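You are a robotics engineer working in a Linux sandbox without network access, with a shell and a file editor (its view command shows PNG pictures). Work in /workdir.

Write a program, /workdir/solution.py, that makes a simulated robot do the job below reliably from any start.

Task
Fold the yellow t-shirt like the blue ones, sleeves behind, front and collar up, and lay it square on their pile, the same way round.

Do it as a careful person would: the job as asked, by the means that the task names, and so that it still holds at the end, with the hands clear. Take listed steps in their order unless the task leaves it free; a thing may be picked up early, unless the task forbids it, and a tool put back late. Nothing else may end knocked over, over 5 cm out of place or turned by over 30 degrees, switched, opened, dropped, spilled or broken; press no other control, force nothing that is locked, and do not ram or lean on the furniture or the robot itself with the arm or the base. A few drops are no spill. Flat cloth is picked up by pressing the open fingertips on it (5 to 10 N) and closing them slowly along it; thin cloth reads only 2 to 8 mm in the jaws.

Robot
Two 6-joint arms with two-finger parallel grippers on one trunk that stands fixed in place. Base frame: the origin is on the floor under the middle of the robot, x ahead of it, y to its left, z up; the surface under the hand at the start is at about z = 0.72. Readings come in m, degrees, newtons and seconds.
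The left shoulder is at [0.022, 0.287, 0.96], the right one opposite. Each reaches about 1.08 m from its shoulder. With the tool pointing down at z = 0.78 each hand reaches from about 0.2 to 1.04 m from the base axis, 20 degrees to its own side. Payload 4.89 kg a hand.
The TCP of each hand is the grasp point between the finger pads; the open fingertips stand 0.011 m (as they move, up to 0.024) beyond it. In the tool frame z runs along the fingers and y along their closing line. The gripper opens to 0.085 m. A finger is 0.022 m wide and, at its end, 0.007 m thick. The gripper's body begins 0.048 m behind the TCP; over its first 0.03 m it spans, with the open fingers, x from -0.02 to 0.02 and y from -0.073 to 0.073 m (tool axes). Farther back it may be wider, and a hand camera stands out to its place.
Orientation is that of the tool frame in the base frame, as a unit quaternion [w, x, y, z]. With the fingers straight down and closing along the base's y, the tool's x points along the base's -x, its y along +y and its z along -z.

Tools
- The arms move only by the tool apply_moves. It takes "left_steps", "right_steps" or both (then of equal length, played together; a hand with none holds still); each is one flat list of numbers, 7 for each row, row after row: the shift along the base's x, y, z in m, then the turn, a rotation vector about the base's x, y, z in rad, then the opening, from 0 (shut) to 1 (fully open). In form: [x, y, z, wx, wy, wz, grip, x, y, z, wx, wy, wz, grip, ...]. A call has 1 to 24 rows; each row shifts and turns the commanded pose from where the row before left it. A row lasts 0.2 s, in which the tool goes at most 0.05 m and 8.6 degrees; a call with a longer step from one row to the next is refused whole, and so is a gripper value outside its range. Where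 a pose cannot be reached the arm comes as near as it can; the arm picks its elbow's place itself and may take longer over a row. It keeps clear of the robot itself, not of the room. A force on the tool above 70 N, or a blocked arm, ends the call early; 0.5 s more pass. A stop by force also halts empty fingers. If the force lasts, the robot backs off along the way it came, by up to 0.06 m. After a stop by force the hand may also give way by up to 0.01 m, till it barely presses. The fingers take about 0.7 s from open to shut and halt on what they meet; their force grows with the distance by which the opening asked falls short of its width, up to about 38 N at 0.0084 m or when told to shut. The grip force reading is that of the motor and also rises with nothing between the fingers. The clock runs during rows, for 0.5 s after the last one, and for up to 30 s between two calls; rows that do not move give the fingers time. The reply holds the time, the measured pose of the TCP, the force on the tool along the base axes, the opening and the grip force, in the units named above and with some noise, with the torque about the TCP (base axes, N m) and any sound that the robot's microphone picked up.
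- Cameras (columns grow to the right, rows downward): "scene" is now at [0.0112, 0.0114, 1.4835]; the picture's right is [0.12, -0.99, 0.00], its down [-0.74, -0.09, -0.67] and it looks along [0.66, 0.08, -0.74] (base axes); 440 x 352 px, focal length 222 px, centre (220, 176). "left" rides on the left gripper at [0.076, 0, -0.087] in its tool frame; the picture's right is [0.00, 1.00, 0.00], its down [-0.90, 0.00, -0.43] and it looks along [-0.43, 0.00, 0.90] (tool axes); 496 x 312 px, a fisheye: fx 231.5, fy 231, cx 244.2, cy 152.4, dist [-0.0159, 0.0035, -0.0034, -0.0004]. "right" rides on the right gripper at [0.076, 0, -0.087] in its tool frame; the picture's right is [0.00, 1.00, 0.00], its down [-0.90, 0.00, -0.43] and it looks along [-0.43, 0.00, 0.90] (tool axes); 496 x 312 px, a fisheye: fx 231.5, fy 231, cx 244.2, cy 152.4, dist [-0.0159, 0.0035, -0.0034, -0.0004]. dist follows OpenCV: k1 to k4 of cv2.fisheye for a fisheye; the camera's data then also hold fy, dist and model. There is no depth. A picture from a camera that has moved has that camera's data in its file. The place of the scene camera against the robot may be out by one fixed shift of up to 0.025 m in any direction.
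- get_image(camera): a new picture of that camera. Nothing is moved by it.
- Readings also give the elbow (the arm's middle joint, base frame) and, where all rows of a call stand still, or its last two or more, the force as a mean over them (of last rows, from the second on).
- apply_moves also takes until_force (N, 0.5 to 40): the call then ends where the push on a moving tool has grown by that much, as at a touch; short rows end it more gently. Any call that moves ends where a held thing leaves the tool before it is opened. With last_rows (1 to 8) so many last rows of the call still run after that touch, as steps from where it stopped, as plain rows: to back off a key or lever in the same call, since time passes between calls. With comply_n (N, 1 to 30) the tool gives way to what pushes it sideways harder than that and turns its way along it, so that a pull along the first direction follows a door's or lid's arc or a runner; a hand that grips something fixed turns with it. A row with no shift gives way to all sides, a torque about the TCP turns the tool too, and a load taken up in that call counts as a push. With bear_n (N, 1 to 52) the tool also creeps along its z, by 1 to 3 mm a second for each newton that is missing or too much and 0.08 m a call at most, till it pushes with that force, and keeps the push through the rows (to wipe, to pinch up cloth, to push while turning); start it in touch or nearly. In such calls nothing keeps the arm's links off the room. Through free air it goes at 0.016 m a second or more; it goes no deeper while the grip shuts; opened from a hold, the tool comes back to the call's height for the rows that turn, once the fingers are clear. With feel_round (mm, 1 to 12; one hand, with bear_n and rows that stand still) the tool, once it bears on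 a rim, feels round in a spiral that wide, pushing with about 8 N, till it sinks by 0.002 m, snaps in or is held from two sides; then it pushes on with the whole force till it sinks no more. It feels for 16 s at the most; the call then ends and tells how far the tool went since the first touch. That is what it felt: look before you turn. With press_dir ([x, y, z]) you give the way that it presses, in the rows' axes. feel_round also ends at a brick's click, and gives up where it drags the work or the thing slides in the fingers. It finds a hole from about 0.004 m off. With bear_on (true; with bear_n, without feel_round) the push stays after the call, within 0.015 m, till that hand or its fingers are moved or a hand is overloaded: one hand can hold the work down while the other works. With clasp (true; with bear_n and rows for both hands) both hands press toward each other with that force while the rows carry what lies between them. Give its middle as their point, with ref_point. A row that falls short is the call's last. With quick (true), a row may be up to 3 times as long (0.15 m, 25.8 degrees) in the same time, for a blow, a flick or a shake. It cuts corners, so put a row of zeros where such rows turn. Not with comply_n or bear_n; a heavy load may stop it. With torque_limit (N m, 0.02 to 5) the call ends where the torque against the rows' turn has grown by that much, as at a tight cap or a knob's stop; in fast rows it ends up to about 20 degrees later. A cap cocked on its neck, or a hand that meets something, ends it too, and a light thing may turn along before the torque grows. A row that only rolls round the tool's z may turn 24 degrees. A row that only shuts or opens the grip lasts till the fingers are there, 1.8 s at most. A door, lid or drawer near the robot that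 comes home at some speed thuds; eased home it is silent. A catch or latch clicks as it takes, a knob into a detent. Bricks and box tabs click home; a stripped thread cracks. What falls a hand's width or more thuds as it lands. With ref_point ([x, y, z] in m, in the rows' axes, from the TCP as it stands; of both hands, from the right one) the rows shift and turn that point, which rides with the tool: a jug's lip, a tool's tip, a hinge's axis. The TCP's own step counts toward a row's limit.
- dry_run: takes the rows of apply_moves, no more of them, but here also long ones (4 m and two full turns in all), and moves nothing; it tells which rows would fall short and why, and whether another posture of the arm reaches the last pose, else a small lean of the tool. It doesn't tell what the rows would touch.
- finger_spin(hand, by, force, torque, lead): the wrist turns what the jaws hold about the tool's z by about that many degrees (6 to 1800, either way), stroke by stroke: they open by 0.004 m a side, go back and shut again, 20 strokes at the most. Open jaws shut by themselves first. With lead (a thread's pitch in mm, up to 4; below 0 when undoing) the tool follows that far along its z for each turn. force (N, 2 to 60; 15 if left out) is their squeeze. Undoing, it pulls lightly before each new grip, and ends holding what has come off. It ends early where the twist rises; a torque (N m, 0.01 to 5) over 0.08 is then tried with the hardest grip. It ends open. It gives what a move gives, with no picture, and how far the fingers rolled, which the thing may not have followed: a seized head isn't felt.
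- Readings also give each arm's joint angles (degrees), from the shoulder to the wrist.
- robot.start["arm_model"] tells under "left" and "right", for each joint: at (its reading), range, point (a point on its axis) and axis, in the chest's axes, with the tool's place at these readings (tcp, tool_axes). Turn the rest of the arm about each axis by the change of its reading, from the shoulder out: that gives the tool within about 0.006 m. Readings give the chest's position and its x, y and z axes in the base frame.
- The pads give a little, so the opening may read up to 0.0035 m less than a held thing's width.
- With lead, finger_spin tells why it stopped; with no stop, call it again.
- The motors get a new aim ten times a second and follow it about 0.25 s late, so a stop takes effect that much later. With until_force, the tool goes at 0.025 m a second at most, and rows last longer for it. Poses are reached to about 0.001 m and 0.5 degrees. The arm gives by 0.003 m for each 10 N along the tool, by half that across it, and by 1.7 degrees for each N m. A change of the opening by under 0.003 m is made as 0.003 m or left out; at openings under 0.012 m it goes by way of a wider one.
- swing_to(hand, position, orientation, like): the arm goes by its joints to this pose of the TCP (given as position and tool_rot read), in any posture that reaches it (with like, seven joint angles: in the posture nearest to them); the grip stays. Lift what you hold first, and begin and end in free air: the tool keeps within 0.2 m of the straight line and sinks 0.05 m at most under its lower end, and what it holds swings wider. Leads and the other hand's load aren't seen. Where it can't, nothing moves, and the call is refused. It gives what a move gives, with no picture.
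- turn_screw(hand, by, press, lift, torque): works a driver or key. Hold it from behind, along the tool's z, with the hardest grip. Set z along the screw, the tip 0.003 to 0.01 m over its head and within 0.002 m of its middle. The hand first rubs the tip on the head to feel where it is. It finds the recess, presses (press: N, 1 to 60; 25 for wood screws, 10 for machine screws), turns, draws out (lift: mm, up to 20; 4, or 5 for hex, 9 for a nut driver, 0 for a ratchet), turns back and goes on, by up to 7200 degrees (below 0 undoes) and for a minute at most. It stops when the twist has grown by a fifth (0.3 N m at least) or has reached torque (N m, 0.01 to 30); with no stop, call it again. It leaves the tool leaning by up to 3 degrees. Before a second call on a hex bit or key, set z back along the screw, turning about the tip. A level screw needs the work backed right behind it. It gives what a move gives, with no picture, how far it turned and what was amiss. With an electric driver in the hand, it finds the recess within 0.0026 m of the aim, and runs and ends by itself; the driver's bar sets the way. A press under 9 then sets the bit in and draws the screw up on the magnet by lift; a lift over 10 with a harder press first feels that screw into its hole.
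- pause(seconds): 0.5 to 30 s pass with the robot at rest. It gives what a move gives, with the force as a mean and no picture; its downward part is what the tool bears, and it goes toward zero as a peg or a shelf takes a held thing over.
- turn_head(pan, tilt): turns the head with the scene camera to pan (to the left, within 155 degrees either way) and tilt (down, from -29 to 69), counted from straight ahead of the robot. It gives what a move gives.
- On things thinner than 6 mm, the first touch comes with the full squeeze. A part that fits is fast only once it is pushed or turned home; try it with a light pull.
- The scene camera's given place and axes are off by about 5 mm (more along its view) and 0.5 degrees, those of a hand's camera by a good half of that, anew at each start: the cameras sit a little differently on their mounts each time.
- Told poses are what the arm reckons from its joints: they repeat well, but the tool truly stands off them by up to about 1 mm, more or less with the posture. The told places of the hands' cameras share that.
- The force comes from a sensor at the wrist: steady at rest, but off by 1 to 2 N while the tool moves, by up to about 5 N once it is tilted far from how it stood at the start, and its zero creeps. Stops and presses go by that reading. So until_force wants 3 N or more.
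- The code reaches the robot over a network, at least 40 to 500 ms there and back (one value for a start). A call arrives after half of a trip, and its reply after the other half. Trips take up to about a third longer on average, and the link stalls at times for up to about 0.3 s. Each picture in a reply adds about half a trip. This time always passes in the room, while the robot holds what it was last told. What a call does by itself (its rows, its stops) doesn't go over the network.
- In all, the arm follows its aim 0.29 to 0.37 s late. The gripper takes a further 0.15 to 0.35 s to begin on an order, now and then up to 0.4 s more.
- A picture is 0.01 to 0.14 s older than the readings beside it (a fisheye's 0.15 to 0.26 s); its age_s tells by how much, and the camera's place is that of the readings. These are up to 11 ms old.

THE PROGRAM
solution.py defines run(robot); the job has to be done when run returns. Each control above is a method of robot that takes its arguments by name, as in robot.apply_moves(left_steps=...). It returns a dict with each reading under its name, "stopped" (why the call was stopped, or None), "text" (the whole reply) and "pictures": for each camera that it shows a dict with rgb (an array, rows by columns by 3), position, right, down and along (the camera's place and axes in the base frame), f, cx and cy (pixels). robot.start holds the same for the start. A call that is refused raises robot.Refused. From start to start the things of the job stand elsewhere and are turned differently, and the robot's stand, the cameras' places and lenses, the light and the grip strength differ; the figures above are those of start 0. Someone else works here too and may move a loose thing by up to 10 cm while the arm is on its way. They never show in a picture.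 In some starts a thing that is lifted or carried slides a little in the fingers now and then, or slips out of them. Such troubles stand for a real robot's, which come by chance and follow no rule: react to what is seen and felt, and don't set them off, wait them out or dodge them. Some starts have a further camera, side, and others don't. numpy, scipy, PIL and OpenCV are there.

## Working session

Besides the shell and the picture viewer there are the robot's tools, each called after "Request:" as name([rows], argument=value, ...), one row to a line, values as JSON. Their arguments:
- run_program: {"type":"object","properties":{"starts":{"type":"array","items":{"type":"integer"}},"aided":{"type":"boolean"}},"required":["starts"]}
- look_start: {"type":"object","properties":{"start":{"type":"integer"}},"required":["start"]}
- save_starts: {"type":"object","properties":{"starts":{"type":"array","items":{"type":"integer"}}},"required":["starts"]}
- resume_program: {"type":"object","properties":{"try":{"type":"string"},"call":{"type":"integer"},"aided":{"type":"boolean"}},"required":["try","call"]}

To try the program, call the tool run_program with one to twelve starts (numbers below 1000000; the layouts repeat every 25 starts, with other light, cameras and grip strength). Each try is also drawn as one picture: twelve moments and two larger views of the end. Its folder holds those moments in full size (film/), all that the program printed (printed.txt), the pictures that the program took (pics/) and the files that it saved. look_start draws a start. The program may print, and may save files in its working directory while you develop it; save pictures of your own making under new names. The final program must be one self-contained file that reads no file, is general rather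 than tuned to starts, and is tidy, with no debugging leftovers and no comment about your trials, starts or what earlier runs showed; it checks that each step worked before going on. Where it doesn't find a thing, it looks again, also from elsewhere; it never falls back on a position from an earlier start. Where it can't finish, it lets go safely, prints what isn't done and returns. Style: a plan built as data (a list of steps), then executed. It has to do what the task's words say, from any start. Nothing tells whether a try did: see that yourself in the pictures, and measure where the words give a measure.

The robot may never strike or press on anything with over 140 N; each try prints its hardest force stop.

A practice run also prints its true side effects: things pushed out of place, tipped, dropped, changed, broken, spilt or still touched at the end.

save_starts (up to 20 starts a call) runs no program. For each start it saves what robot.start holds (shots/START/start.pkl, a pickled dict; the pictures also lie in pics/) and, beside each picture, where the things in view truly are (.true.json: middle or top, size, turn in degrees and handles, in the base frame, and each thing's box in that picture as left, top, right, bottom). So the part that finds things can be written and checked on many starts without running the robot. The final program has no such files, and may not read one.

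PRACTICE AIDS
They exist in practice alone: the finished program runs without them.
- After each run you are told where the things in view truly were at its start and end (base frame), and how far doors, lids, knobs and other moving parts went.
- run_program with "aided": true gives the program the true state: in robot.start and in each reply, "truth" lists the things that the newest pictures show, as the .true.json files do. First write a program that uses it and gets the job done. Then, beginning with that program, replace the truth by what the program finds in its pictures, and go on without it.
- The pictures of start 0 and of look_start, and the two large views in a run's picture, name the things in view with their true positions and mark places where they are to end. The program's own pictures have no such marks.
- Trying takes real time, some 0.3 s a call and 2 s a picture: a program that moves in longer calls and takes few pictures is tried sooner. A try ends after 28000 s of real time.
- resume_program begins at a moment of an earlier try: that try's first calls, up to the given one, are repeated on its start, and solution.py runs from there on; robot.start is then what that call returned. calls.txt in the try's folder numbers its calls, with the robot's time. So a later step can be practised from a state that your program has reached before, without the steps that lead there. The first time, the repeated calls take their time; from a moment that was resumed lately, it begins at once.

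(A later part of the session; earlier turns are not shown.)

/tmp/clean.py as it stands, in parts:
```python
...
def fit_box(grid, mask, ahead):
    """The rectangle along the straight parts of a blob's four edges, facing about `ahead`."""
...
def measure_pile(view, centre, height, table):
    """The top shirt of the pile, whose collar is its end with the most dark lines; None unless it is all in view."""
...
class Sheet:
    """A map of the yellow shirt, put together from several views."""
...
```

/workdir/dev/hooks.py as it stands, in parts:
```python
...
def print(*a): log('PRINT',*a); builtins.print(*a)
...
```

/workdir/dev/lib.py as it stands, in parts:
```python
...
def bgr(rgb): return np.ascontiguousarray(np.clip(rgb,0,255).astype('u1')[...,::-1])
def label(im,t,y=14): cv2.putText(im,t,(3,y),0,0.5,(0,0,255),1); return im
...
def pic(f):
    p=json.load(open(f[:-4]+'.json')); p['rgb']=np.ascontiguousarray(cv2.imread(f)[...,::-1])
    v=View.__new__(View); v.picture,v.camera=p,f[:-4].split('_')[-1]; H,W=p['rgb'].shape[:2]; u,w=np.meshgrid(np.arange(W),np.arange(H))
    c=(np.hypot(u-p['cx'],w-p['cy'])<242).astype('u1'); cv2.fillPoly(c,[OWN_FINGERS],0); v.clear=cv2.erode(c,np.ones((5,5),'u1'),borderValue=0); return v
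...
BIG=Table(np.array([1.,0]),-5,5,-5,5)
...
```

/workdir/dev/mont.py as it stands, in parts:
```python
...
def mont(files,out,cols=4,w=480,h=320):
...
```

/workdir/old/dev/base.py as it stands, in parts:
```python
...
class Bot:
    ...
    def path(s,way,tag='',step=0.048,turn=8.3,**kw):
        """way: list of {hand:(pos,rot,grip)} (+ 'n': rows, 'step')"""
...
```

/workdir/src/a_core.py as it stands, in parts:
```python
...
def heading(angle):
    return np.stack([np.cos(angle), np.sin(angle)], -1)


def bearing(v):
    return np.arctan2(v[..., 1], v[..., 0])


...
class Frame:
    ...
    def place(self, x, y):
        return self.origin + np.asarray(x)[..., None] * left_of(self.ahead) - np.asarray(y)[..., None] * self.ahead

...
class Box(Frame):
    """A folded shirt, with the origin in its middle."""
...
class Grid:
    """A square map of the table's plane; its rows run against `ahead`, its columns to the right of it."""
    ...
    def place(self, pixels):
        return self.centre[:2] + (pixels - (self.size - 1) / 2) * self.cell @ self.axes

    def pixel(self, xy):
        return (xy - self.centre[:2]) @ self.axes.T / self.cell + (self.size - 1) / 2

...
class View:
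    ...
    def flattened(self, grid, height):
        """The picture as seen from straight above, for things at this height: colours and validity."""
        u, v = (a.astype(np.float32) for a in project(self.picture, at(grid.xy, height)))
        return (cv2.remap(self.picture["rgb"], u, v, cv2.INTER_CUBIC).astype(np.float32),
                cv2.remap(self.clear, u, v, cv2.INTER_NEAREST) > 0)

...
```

Request:
run_program(starts=[126,127,128,129,130,131,132,133,134,135,136,137])

```text
start 126: the program ran to its end; ended at 227 s after 86 calls; force stops 0; side effects: none; picture: runs/047_start126/film.png
truly, at the start (base frame, m): yellow t-shirt middle [0.612, 0.037, 0.745], its own corners (two of the hem, then the upper outer ends) [[0.546, 0.026, 0.722], [0.614, 0.012, 0.747], [0.579, 0.114, 0.721], [0.602, -0.042, 0.721]], the middle of its top edge [0.672, 0.119, 0.721], 21% lying open; folded blue t-shirt middle [0.639, -0.362, 0.751], turned -115.0 degrees; folded blue t-shirt middle [0.637, -0.353, 0.73], turned -118.0 degrees
truly, at the end (base frame, m): yellow t-shirt middle [0.621, -0.358, 0.773], its own corners (two of the hem, then the upper outer ends) [[0.72, -0.348, 0.766], [0.679, -0.412, 0.77], [0.677, -0.332, 0.776], [0.637, -0.419, 0.771]], the middle of its top edge [0.733, -0.413, 0.763], 30% lying open; folded blue t-shirt middle [0.639, -0.362, 0.751], turned -115.0 degrees; folded blue t-shirt middle [0.637, -0.353, 0.73], turned -118.0 degrees
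The yellow shirt lies folded on the pile.

start 127: the program ran to its end; ended at 270 s after 106 calls; force stops 0; side effects: none; picture: runs/047_start127/film.png
truly, at the start (base frame, m): yellow t-shirt middle [0.614, -0.133, 0.745], its own corners (two of the hem, then the upper outer ends) [[0.549, -0.151, 0.722], [0.619, -0.157, 0.747], [0.572, -0.061, 0.721], [0.612, -0.213, 0.721]], the middle of its top edge [0.664, -0.045, 0.721], 20% lying open; folded blue t-shirt middle [0.597, -0.465, 0.751], turned -105.0 degrees; folded blue t-shirt middle [0.595, -0.463, 0.73], turned -108.0 degrees
truly, at the end (base frame, m): yellow t-shirt middle [0.584, -0.456, 0.775], its own corners (two of the hem, then the upper outer ends) [[0.685, -0.436, 0.763], [0.663, -0.493, 0.772], [0.634, -0.458, 0.783], [0.62, -0.476, 0.768]], the middle of its top edge [0.701, -0.475, 0.763], 28% lying open; folded blue t-shirt middle [0.595, -0.466, 0.751], turned -105.0 degrees; folded blue t-shirt middle [0.595, -0.463, 0.73], turned -108.0 degrees
The yellow shirt lies folded on the pile.

start 128: the program ran to its end; ended at 223 s after 86 calls; force stops 0; side effects: none; picture: runs/047_start128/film.png
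truly, at the start (base frame, m): yellow t-shirt middle [0.8, -0.09, 0.745], its own corners (two of the hem, then the upper outer ends) [[0.735, -0.106, 0.722], [0.805, -0.114, 0.747], [0.761, -0.016, 0.721], [0.797, -0.17, 0.721]], the middle of its top edge [0.853, -0.003, 0.721], 21% lying open; folded blue t-shirt middle [0.873, -0.352, 0.751], turned -59.0 degrees; folded blue t-shirt middle [0.868, -0.353, 0.73], turned -62.0 degrees
truly, at the end (base frame, m): yellow t-shirt middle [0.866, -0.356, 0.773], its own corners (two of the hem, then the upper outer ends) [[0.922, -0.245, 0.766], [0.984, -0.359, 0.766], [0.869, -0.294, 0.777], [0.924, -0.369, 0.767]], the middle of its top edge [0.97, -0.31, 0.763], 29% lying open; folded blue t-shirt middle [0.873, -0.352, 0.751], turned -59.0 degrees; folded blue t-shirt middle [0.868, -0.353, 0.73], turned -62.0 degrees
The yellow shirt lies folded on the pile.

start 129: the program ran to its end; ended at 222 s after 94 calls; force stops 0; side effects: none; picture: runs/047_start129/film.png
truly, at the start (base frame, m): yellow t-shirt middle [0.742, -0.175, 0.745], its own corners (two of the hem, then the upper outer ends) [[0.675, -0.163, 0.722], [0.736, -0.199, 0.747], [0.735, -0.091, 0.721], [0.706, -0.246, 0.721]], the middle of its top edge [0.825, -0.117, 0.721], 21% lying open; folded blue t-shirt middle [0.691, -0.478, 0.751], turned -88.0 degrees; folded blue t-shirt middle [0.689, -0.475, 0.73], turned -91.0 degrees
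truly, at the end (base frame, m): yellow t-shirt middle [0.676, -0.475, 0.773], its own corners (two of the hem, then the upper outer ends) [[0.76, -0.377, 0.75], [0.746, -0.509, 0.766], [0.718, -0.435, 0.777], [0.726, -0.485, 0.766]], the middle of its top edge [0.803, -0.493, 0.763], 31% lying open; folded blue t-shirt middle [0.684, -0.481, 0.751], turned -89.0 degrees; folded blue t-shirt middle [0.688, -0.475, 0.73], turned -91.0 degrees
The yellow shirt lies folded on the pile.

start 130: the program ran to its end; ended at 762 s after 289 calls; force stops 0; side effects: none; picture: runs/047_start130/film.png
truly, at the start (base frame, m): yellow t-shirt middle [0.736, -0.136, 0.745], its own corners (two of the hem, then the upper outer ends) [[0.669, -0.132, 0.722], [0.732, -0.161, 0.747], [0.721, -0.054, 0.721], [0.707, -0.211, 0.721]], the middle of its top edge [0.813, -0.071, 0.721], 21% lying open; folded blue t-shirt middle [0.783, -0.517, 0.751], turned -64.0 degrees; folded blue t-shirt middle [0.78, -0.518, 0.73], turned -66.0 degrees
truly, at the end (base frame, m): yellow t-shirt middle [0.768, -0.515, 0.776], its own corners (two of the hem, then the upper outer ends) [[0.816, -0.443, 0.77], [0.858, -0.528, 0.775], [0.813, -0.53, 0.774], [0.764, -0.455, 0.775]], the middle of its top edge [0.88, -0.473, 0.764], 30% lying open; folded blue t-shirt middle [0.781, -0.521, 0.751], turned -64.0 degrees; folded blue t-shirt middle [0.78, -0.518, 0.73], turned -66.0 degrees
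Could not see that it lies square: the shirt does not lie square on the pile.
Could not line it up beside the pile: the shirt is not folded neatly: its size is off.
The yellow shirt lies folded on the pile.

start 131: the program ran to its end; ended at 238 s after 101 calls; force stops 0; side effects: none; picture: runs/047_start131/film.png
truly, at the start (base frame, m): yellow t-shirt middle [0.749, -0.183, 0.745], its own corners (two of the hem, then the upper outer ends) [[0.686, -0.206, 0.722], [0.756, -0.207, 0.747], [0.702, -0.114, 0.721], [0.754, -0.263, 0.721]], the middle of its top edge [0.792, -0.092, 0.721], 21% lying open; folded blue t-shirt middle [0.752, -0.49, 0.751], turned -108.0 degrees; folded blue t-shirt middle [0.75, -0.485, 0.73], turned -110.0 degrees
truly, at the end (base frame, m): yellow t-shirt middle [0.736, -0.485, 0.773], its own corners (two of the hem, then the upper outer ends) [[0.849, -0.406, 0.755], [0.804, -0.551, 0.77], [0.792, -0.509, 0.776], [0.755, -0.523, 0.768]], the middle of its top edge [0.844, -0.541, 0.763], 31% lying open; folded blue t-shirt middle [0.752, -0.49, 0.751], turned -108.0 degrees; folded blue t-shirt middle [0.75, -0.485, 0.73], turned -110.0 degrees
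The yellow shirt lies folded on the pile.

start 132: the program ran to its end; ended at 226 s after 101 calls; force stops 0; side effects: none; picture: runs/047_start132/film.png
truly, at the start (base frame, m): yellow t-shirt middle [0.507, 0.344, 0.745], its own corners (two of the hem, then the upper outer ends) [[0.467, 0.29, 0.722], [0.526, 0.328, 0.747], [0.43, 0.375, 0.721], [0.556, 0.28, 0.721]], the middle of its top edge [0.493, 0.444, 0.721], 20% lying open
truly, at the end (base frame, m): yellow t-shirt middle [0.902, 0.127, 0.774], its own corners (two of the hem, then the upper outer ends) [[0.897, 0.233, 0.767], [0.954, 0.168, 0.772], [0.927, 0.104, 0.77], [0.881, 0.177, 0.772]], the middle of its top edge [0.975, 0.224, 0.763], 30% lying open; folded blue t-shirt middle [0.907, 0.135, 0.751], turned -29.0 degrees; folded blue t-shirt middle [0.898, 0.143, 0.73], turned -32.0 degrees
The yellow shirt lies folded on the pile.

start 133: the program ran to its end; ended at 284 s after 121 calls; force stops 0; side effects: none; picture: runs/047_start133/film.png
truly, at the start (base frame, m): yellow t-shirt middle [0.715, -0.007, 0.745], its own corners (two of the hem, then the upper outer ends) [[0.648, 0.001, 0.722], [0.71, -0.032, 0.747], [0.704, 0.075, 0.721], [0.683, -0.081, 0.721]], the middle of its top edge [0.795, 0.054, 0.721], 20% lying open; folded blue t-shirt middle [0.79, -0.296, 0.751], turned -64.0 degrees; folded blue t-shirt middle [0.786, -0.296, 0.73], turned -67.0 degrees
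truly, at the end (base frame, m): yellow t-shirt middle [0.781, -0.3, 0.775], its own corners (two of the hem, then the upper outer ends) [[0.837, -0.227, 0.766], [0.879, -0.287, 0.771], [0.789, -0.249, 0.785], [0.828, -0.263, 0.772]], the middle of its top edge [0.898, -0.279, 0.763], 29% lying open; folded blue t-shirt middle [0.789, -0.296, 0.751], turned -64.0 degrees; folded blue t-shirt middle [0.786, -0.296, 0.73], turned -67.0 degrees
The yellow shirt lies folded on the pile.

start 134: the program ran to its end; ended at 386 s after 145 calls; force stops 0; side effects: none; picture: runs/047_start134/film.png
truly, at the start (base frame, m): yellow t-shirt middle [0.36, -0.562, 0.745], its own corners (two of the hem, then the upper outer ends) [[0.313, -0.514, 0.722], [0.341, -0.578, 0.747], [0.403, -0.491, 0.721], [0.289, -0.599, 0.721]], the middle of its top edge [0.461, -0.564, 0.721], 21% lying open
truly, at the end (base frame, m): yellow t-shirt middle [0.143, -0.86, 0.773], its own corners (two of the hem, then the upper outer ends) [[0.24, -0.885, 0.768], [0.132, -0.936, 0.77], [0.181, -0.904, 0.774], [0.203, -0.858, 0.771]], the middle of its top edge [0.196, -0.972, 0.767], 31% lying open; folded blue t-shirt middle [0.146, -0.876, 0.751], turned -148.0 degrees; folded blue t-shirt middle [0.147, -0.875, 0.73], turned -151.0 degrees
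The yellow shirt lies folded on the pile.

start 135: the program ran to its end; ended at 428 s after 186 calls; force stops 0; side effects: none; picture: runs/047_start135/film.png
truly, at the start (base frame, m): yellow t-shirt middle [0.611, 0.397, 0.745], its own corners (two of the hem, then the upper outer ends) [[0.573, 0.342, 0.722], [0.631, 0.381, 0.747], [0.534, 0.427, 0.721], [0.661, 0.334, 0.721]], the middle of its top edge [0.595, 0.497, 0.721], 21% lying open
truly, at the end (base frame, m): yellow t-shirt middle [0.883, 0.089, 0.773], its own corners (two of the hem, then the upper outer ends) [[0.915, 0.2, 0.768], [0.97, 0.093, 0.773], [0.894, 0.137, 0.775], [0.873, 0.12, 0.771]], the middle of its top edge [0.967, 0.174, 0.763], 29% lying open; folded blue t-shirt middle [0.906, 0.089, 0.751], turned -47.0 degrees; folded blue t-shirt middle [0.887, 0.098, 0.73], turned -52.0 degrees
The yellow shirt lies folded on the pile.

start 136: the program ran to its end; ended at 236 s after 91 calls; force stops 0; side effects: none; picture: runs/047_start136/film.png
truly, at the start (base frame, m): yellow t-shirt middle [0.74, 0.071, 0.745], its own corners (two of the hem, then the upper outer ends) [[0.673, 0.082, 0.722], [0.734, 0.047, 0.747], [0.732, 0.154, 0.721], [0.705, -0.001, 0.721]], the middle of its top edge [0.822, 0.129, 0.721], 20% lying open; folded blue t-shirt middle [0.875, -0.227, 0.751], turned -66.0 degrees; folded blue t-shirt middle [0.872, -0.225, 0.73], turned -69.0 degrees
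truly, at the end (base frame, m): yellow t-shirt middle [0.855, -0.24, 0.773], its own corners (two of the hem, then the upper outer ends) [[0.946, -0.155, 0.768], [0.96, -0.215, 0.773], [0.865, -0.17, 0.778], [0.843, -0.288, 0.771]], the middle of its top edge [0.96, -0.206, 0.774], 26% lying open; folded blue t-shirt middle [0.875, -0.227, 0.751], turned -67.0 degrees; folded blue t-shirt middle [0.872, -0.225, 0.73], turned -69.0 degrees
The yellow shirt lies folded on the pile.

start 137: the program ran to its end; ended at 534 s after 228 calls; force stops 0; side effects: tee pile was pushed out of place; picture: runs/047_start137/film.png
truly, at the start (base frame, m): yellow t-shirt middle [0.491, 0.451, 0.745], its own corners (two of the hem, then the upper outer ends) [[0.466, 0.389, 0.722], [0.513, 0.44, 0.747], [0.408, 0.462, 0.721], [0.553, 0.402, 0.721]], the middle of its top edge [0.451, 0.545, 0.721], 21% lying open
truly, at the end (base frame, m): yellow t-shirt middle [0.815, 0.282, 0.773], its own corners (two of the hem, then the upper outer ends) [[0.92, 0.326, 0.775], [0.869, 0.215, 0.769], [0.848, 0.297, 0.777], [0.822, 0.256, 0.778]], the middle of its top edge [0.918, 0.221, 0.763], 31% lying open; folded blue t-shirt middle [0.828, 0.275, 0.751], turned -110.0 degrees; folded blue t-shirt middle [0.833, 0.265, 0.73], turned -108.0 degrees
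Could not line it up beside the pile: the shirt is not folded neatly: something sticks out.
The yellow shirt lies folded on the pile.
```

```bash
cd /workdir; python3 dev/t_end.py 047_start126 0.639 -0.362 -115 047_start127 0.595 -0.466 -105 047_start128 0.873 -0.352 -59 047_start129 0.684 -0.481 -89 047_start130 0.781 -0.521 -64 047_start131 0.752 -0.49 -108 047_start132 0.907 0.135 -29 047_start133 0.789 -0.296 -64 047_start134 0.146 -0.876 -148 047_start135 0.906 0.089 -47 047_start136 0.875 -0.227 -67 047_start137 0.828 0.275 -110; for n in 12 10 7 9; do echo $n; cat shots/$n/pics/*.true.json | python3 -c "
import sys,re
s=sys.stdin.read()
print(set(re.findall(r'folded blue t-shirt\",\s*\"centre\":\s*\[([^\]]*)\].*?\"yaw\":\s*([-0-9.]+)',s.replace('\n','').replace('  ',''))))"; done; tail -32 runs/047_start137/calls.txt
```

```text
047_start126 size 195x241 turn 2.8 edges [ 2. 11.  1. 11.] out 5 fill 0.92 collar x -6 []
047_start127 size 187x233 turn 6.0 edges [10. -1.  1. 10.] out 1 fill 0.92 collar x -0 []
047_start128 size 196x217 turn -1.5 edges [ 7. 11. -6. -4.] out 8 fill 0.93 collar x -14 ['its top is creased']
047_start129 size 201x237 turn -0.4 edges [18.  4.  9. -1.] out 10 fill 0.90 collar x -14 []
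047_start130 size 196x234 turn 1.5 edges [24. -8. -4.  9.] out 3 fill 0.95 collar x -14 []
047_start131 size 204x234 turn -1.6 edges [18.  5.  2.  7.] out 9 fill 0.90 collar x -17 []
047_start132 size 189x234 turn -3.8 edges [ 4.  5.  2. 10.] out 9 fill 0.94 collar x -0 ['its collar does not show in the middle']
047_start133 size 196x230 turn -1.6 edges [ 1.  9.  9. -8.] out 3 fill 0.90 collar x -24 ['its top is creased']
047_start134 size 199x243 turn -3.4 edges [20. 11. -2. 16.] out 8 fill 0.93 collar x -10 []
047_start135 size 195x231 turn -1.1 edges [19. -6. -9. 11.] out 5 fill 0.92 collar x 15 []
047_start136 size 184x224 turn -0.4 edges [ -4.   8. -11.   5.] out 9 fill 0.93 collar x -3 []
047_start137 size 201x229 turn -4.6 edges [18. 18. -3.  8.] out 11 fill 0.95 collar x -11 []
12
{('0.752, 0.299, 0.73', '-64.0'), ('0.756, 0.297, 0.751', '-61.0')}
10
set()
7
set()
9
set()
197 460.3 s apply_moves
198 462.8 s apply_moves
199 465.4 s apply_moves
200 467.2 s apply_moves
201 470.9 s apply_moves
202 474.3 s apply_moves
203 478.4 s apply_moves
204 478.6 s get_image
205 480.9 s apply_moves
206 481.0 s get_image
207 484.8 s apply_moves
208 486.7 s apply_moves
209 492.4 s apply_moves
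210 493.4 s apply_moves
211 495.4 s apply_moves
212 495.5 s get_image
213 497.9 s apply_moves
214 500.3 s apply_moves
215 502.8 s apply_moves
216 507.5 s apply_moves
217 510.3 s apply_moves
218 510.5 s get_image
219 513.5 s apply_moves
220 519.6 s apply_moves
221 522.3 s apply_moves
222 522.4 s get_image
223 524.3 s apply_moves
224 524.4 s get_image
225 527.7 s apply_moves
226 530.3 s apply_moves
227 533.4 s apply_moves
228 533.5 s get_image
```

View /workdir/pics/a.png

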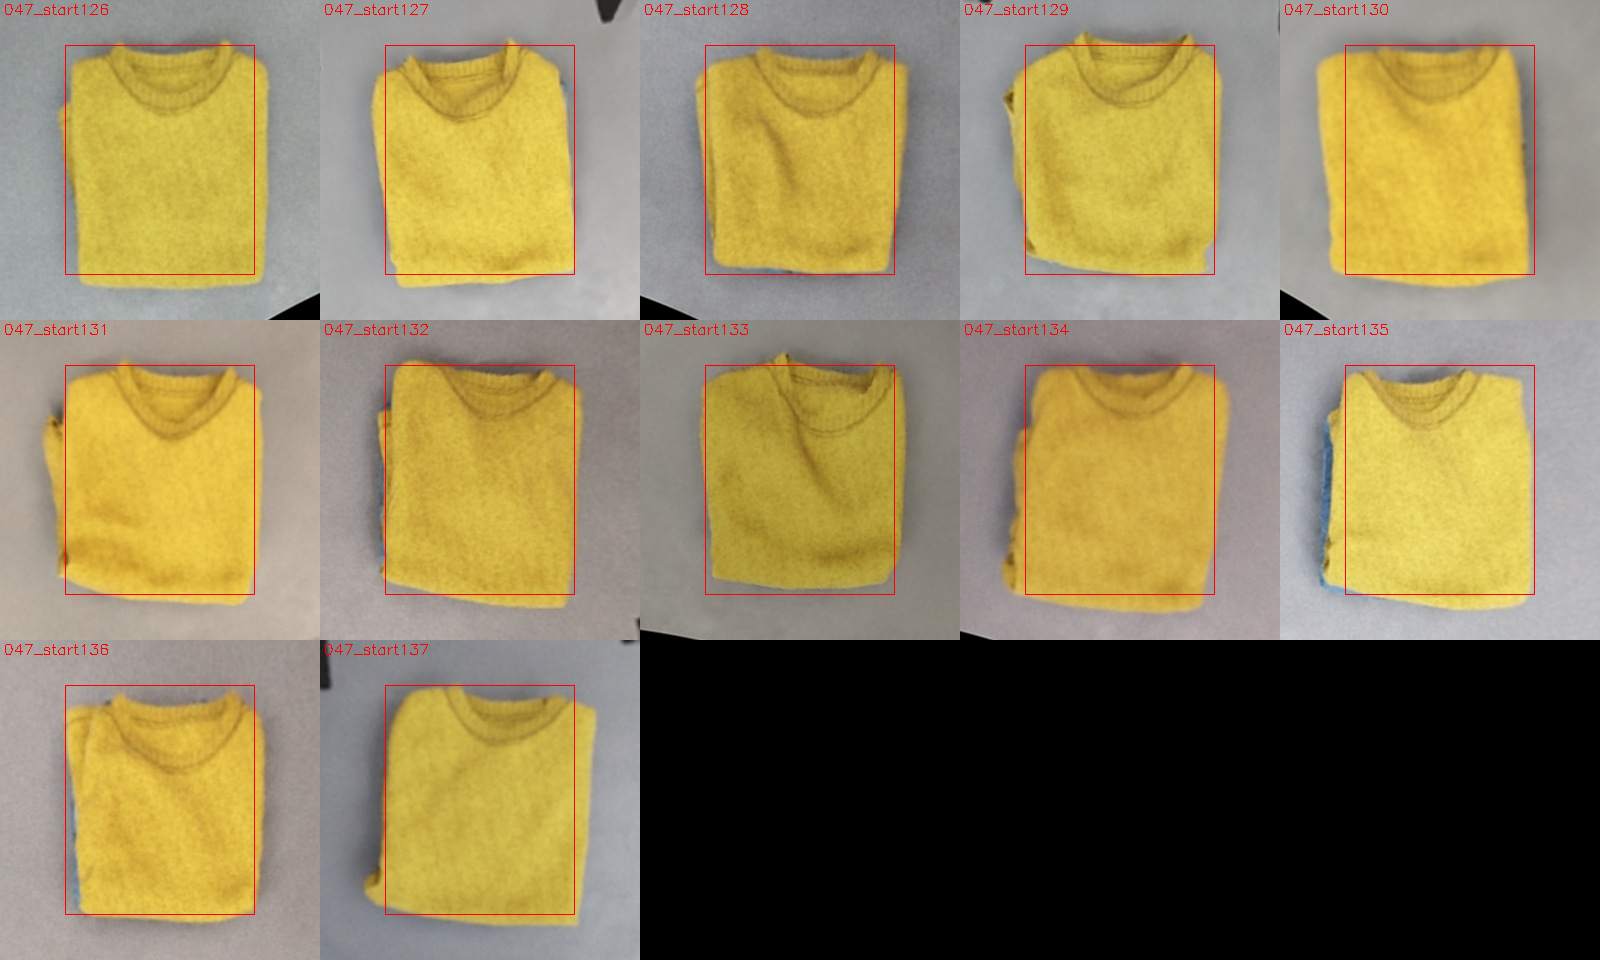

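View /workdir/runs/047_start137/film.png

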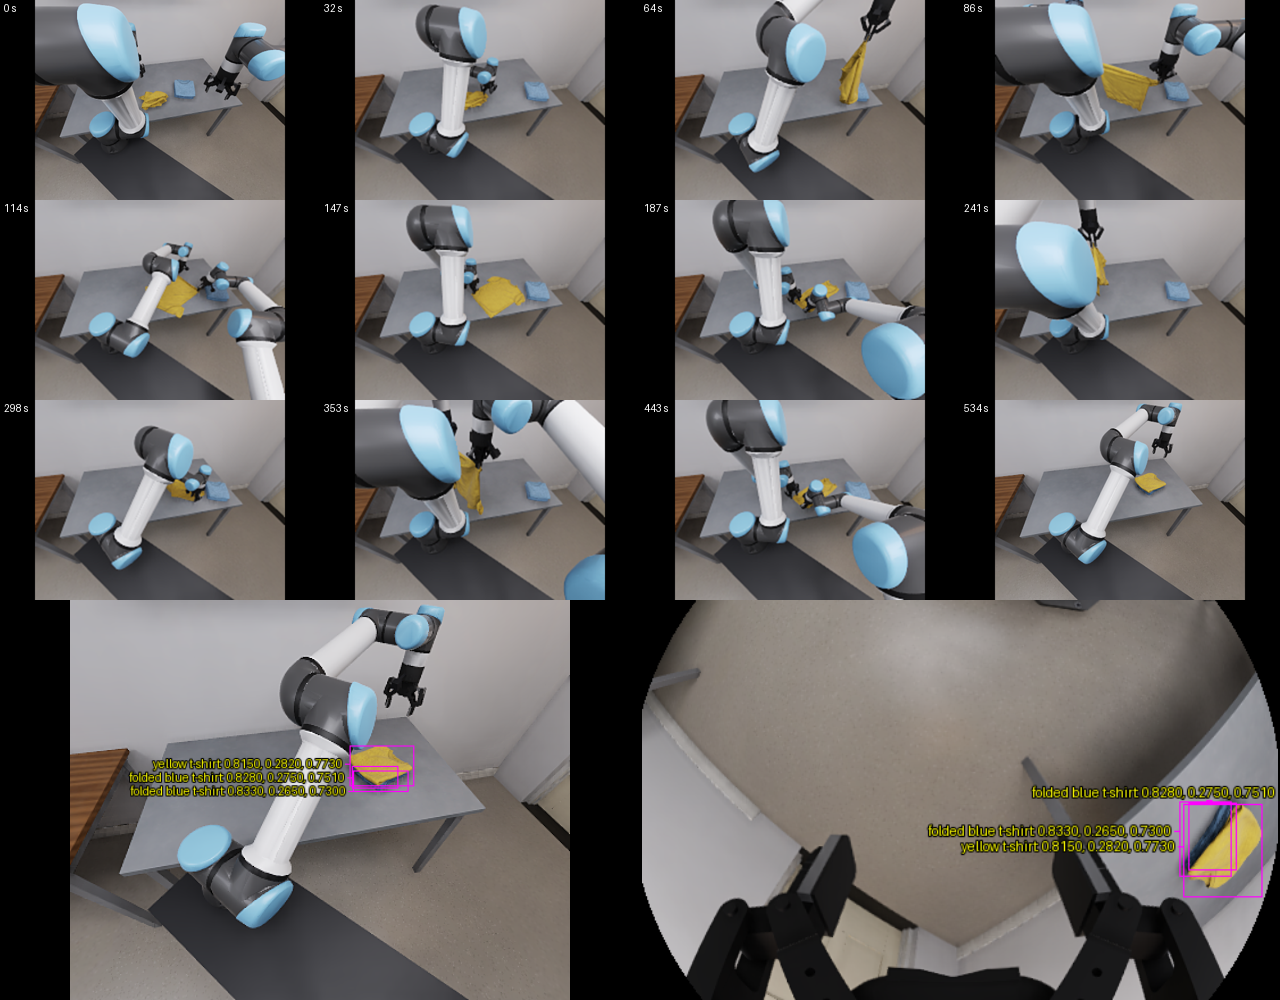

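```bash
cd /workdir; ls runs/047_start137/pics/*.png | tail -8; cat > /tmp/t1.py <<'EOF'
exec(open('/workdir/dev/lib.py').read())
run='runs/047_start137'; c=np.array([0.83,0.17]); ims=[]
fs=sorted(glob.glob(run+'/pics/*_right.png')+glob.glob(run+'/pics/*_left.png'))
for f in fs[2:9]+fs[-8:]:
    n=int(os.path.basename(f)[:3])
    v=pic(f); g=Grid(c,.32,.002); rgb,ok=v.flattened(g,0.045)
    im=bgr(rgb)
    m=Box(np.array([0.756,0.297]),heading(np.radians(-61+90)),0.189,0.229)
    cv2.polylines(im,[np.round(g.pixel(m.place(np.array([-1,1,1,-1])*m.width/2,np.array([-1,-1,1,1])*m.length/2))).astype('i4')],True,(0,0,255),1)
    for cc in ([0.756,0.297],[0.9,0.05]):
        try: p=measure_pile(v,np.array(cc),0.042,BIG)
        except Exception as e: p=None
        if p: print(n,np.round(p.origin,3),'%.1f'%(np.degrees(bearing(p.ahead))-90),'%.3f %.3f'%(p.width,p.length))
    if f in fs[-5:]:
        try:
            sh=Sheet([v],c,BIG,0.045); b=fit_box(sh.grid,sh.mask,m.ahead); print(n,'yellow',np.round(b.origin,3),'%.1f'%(np.degrees(bearing(b.ahead))-90),len(sh.hidden))
        except Exception as e: print(e)
    ims.append(label(im,os.path.basename(f)))
mont(ims,'/workdir/pics/b.png',5,320,320)
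EOF
python3 /tmp/t1.py; grep -n "def within_reach" -A16 src/a_core.py; grep -n "def lean_needed" -A10 src/a_core.py; grep -n "def strain" -A10 src/a_core.py;  grep -n "def tips_short" -A6 src/a_core.py; grep -n "def effort" -A10 src/a_core.py; grep -n "def easy_yaw" -A10 src/a_core.py; grep -n "class Frame" -A40 src/a_core.py
```

```text
runs/047_start137/pics/234_right.png
runs/047_start137/pics/243_left.png
runs/047_start137/pics/245_left.png
runs/047_start137/pics/252_left.png
runs/047_start137/pics/258_left.png
runs/047_start137/pics/263_left.png
runs/047_start137/pics/265_left.png
runs/047_start137/pics/269_left.png
3 [0.745 0.289] -61.6 0.188 0.228
3 [0.694 0.357] -141.8 0.250 0.379
8 [0.749 0.294] -62.0 0.186 0.225
8 [0.699 0.363] -141.0 0.252 0.377
14 [ 0.86  -0.028] 0.6 0.216 0.377
14 [0.873 0.047] -63.1 0.187 0.229
17 [ 0.86  -0.028] -0.8 0.217 0.377
245 [0.88  0.039] -64.5 0.194 0.230
252 [0.888 0.044] -63.1 0.193 0.224
252 yellow [0.991 0.345] -50.0 0
258 yellow [0.884 0.033] -65.9 0
263 yellow [0.839 0.318] -18.3 34
265 yellow [0.846 0.313] -14.9 83
269 yellow [0.819 0.273] -24.9 0
199:def within_reach(hand, pose):
200-    """The nearest pose that the arm can take: leaning more, or rolled less."""
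201-    tilts = pose.tilt + LEANS[:, None] * outward(hand, pose.position)
202-    middle = mid_yaw(hand, pose.position)
203-    return replace(pose, tilt=tilts[strain(hand, pose.position, tilts).argmin()],
204-                   yaw=np.clip(pose.yaw, middle - ROLL_RANGE, middle + ROLL_RANGE))
205-
206-
207-def arm_links(hand, position, axis):
208-    """The arm up to the gripper as (end, end, radius) capsules, with the elbow up."""
209-    base, up = BASE[hand], np.array([0.0, 0.0, 1.0])
210-    wrist = position - HAND_LENGTH * axis
211-    along, across = arm_plane(hand, wrist)
212-    inward = -SIDE[hand] * across
213-    corner = wrist - WRIST_OUT * unit(np.cross(axis, across))
214-    forearm_end = corner - WRIST_SIDE * inward
215-    x, z = dot(forearm_end - base, along)[..., None], forearm_end[..., 2:] - base[2]
168:def lean_needed(hand, xy, height=0.0):
169-    """The least lean of the fingers, away from the arm's base, that reaches these points; 2 if none does."""
170-    return np.interp(radius(hand, xy), *lean_table(round(height * 100)))
171-
172-
173-def effort(hand, xy, height=0.0):
174-    """How awkward it is for the hand to work at these points."""
175-    lean = np.abs(lean_needed(hand, xy, height))
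176-    return lean + 20 * over(lean, 0.55 + height) + 20 * over(0.39, radius(hand, xy)) + 25 * over(0.39, radius(OTHER[hand], xy))
177-
178-
150:def strain(hand, position, tilt):
151-    """By how much the arm is too short or too long for these poses."""
152-    axis = finger_axis(tilt)
153-    wrist = position - HAND_LENGTH * axis
154-    along, across = arm_plane(hand, wrist)
155-    end = wrist - WRIST_OUT * unit(np.cross(axis, across)) - BASE[hand]
156-    length = np.hypot(dot(end, along), end[..., 2])
157-    return over(length, LONGEST) + over(SHORTEST, length)
158-
159-
160-@lru_cache(None)
130:def tips_short(opening):
131-    """How far open fingertips stay behind the place where they meet; the fingers swing on an arc."""
132-    return 0.057 * (0.997 - np.sqrt(1 - (opening / 0.114 - 0.087) ** 2))
133-
134-
135-def radius(hand, xy):
136-    return norm(xy[..., :2] - BASE[hand][:2])
173:def effort(hand, xy, height=0.0):
174-    """How awkward it is for the hand to work at these points."""
175-    lean = np.abs(lean_needed(hand, xy, height))
176-    return lean + 20 * over(lean, 0.55 + height) + 20 * over(0.39, radius(hand, xy)) + 25 * over(0.39, radius(OTHER[hand], xy))
177-
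178-
179-def pair_effort(spots, height=0.0):
180-    """How awkward it is for both hands to work at once; the farther out, the less their line may be askew."""
181-    line, middle = spots["left"] - spots["right"], (spots["left"] + spots["right"]) / 2
182-    skew = np.abs(wrap(bearing(line) - bearing(outward("right", middle) - outward("left", middle))))
183-    reach = np.maximum(radius("left", middle), radius("right", middle)) + 0.15 * height
192:def easy_yaw(hand, xy, closing, turn=0.0):
193-    """The yaw that closes the fingers along a direction, with the camera away from the other arm
194-    and room in the wrist for a coming turn."""
195-    liked = mid_yaw(hand, xy) + SIDE[hand] * min(0.7, over(ROLL_RANGE - np.pi / 2, abs(turn) / 2)) - turn / 2
196-    return liked + wrap(bearing(closing) + np.pi / 2 - liked, np.pi)
197-
198-
199-def within_reach(hand, pose):
200-    """The nearest pose that the arm can take: leaning more, or rolled less."""
201-    tilts = pose.tilt + LEANS[:, None] * outward(hand, pose.position)
202-    middle = mid_yaw(hand, pose.position)
68:class Frame:
69-    """Places on a shirt: x runs to the left of `ahead`, which points to the collar, and y runs against it."""
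70-    origin: np.ndarray
71-    ahead: np.ndarray
72-
73-    def place(self, x, y):
74-        return self.origin + np.asarray(x)[..., None] * left_of(self.ahead) - np.asarray(y)[..., None] * self.ahead
75-
76-    def local(self, xy):
77-        return dot(xy - self.origin, left_of(self.ahead)), dot(self.origin - xy, self.ahead)
78-
79-
80-@dataclass
81-class Box(Frame):
82-    """A folded shirt, with the origin in its middle."""
83-    width: float
84-    length: float
85-    height: float = 0.0
86-
87-    def distance(self, xy):
88-        """How far points lie outside the box; negative inside."""
89-        x, y = self.local(xy)
90-        a, b = np.abs(x) - self.width / 2, np.abs(y) - self.length / 2
91-        return np.hypot(over(a, 0), over(b, 0)) + np.minimum(np.maximum(a, b), 0)
92-
93-
94-# ---------------------------------------------------------------- kinematics
95-
96-SHUT_TIPS = 0.0248
97-UPPER_ARM, FOREARM, WRIST_SIDE, WRIST_OUT, HAND_LENGTH = 0.425, 0.392, 0.134, 0.0997, 0.2422 + SHUT_TIPS
98-BASE = {hand: np.array([0.06, 0.42 * SIDE[hand], 0.96]) for hand in HANDS}
99-LONGEST, SHORTEST = UPPER_ARM + FOREARM - 0.022, 0.20
100-ROLL_RANGE = 2.8
101-POINTING_DOWN = Rotation.from_quat([0, 1, 0, 0])
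102-UPRIGHT = np.zeros(2)
103-SPLAYS, ARM_GAP = (0.0, 0.12, 0.24, 0.36), 0.018
104-SPLAY_PAIRS = sorted(({"left": a, "right": b} for a in SPLAYS for b in SPLAYS), key=lambda pair: norm([*pair.values()]))
105-LEANS = np.radians(sorted(np.arange(-30, 60, 0.75), key=abs))
106-
107-
108-@dataclass
```

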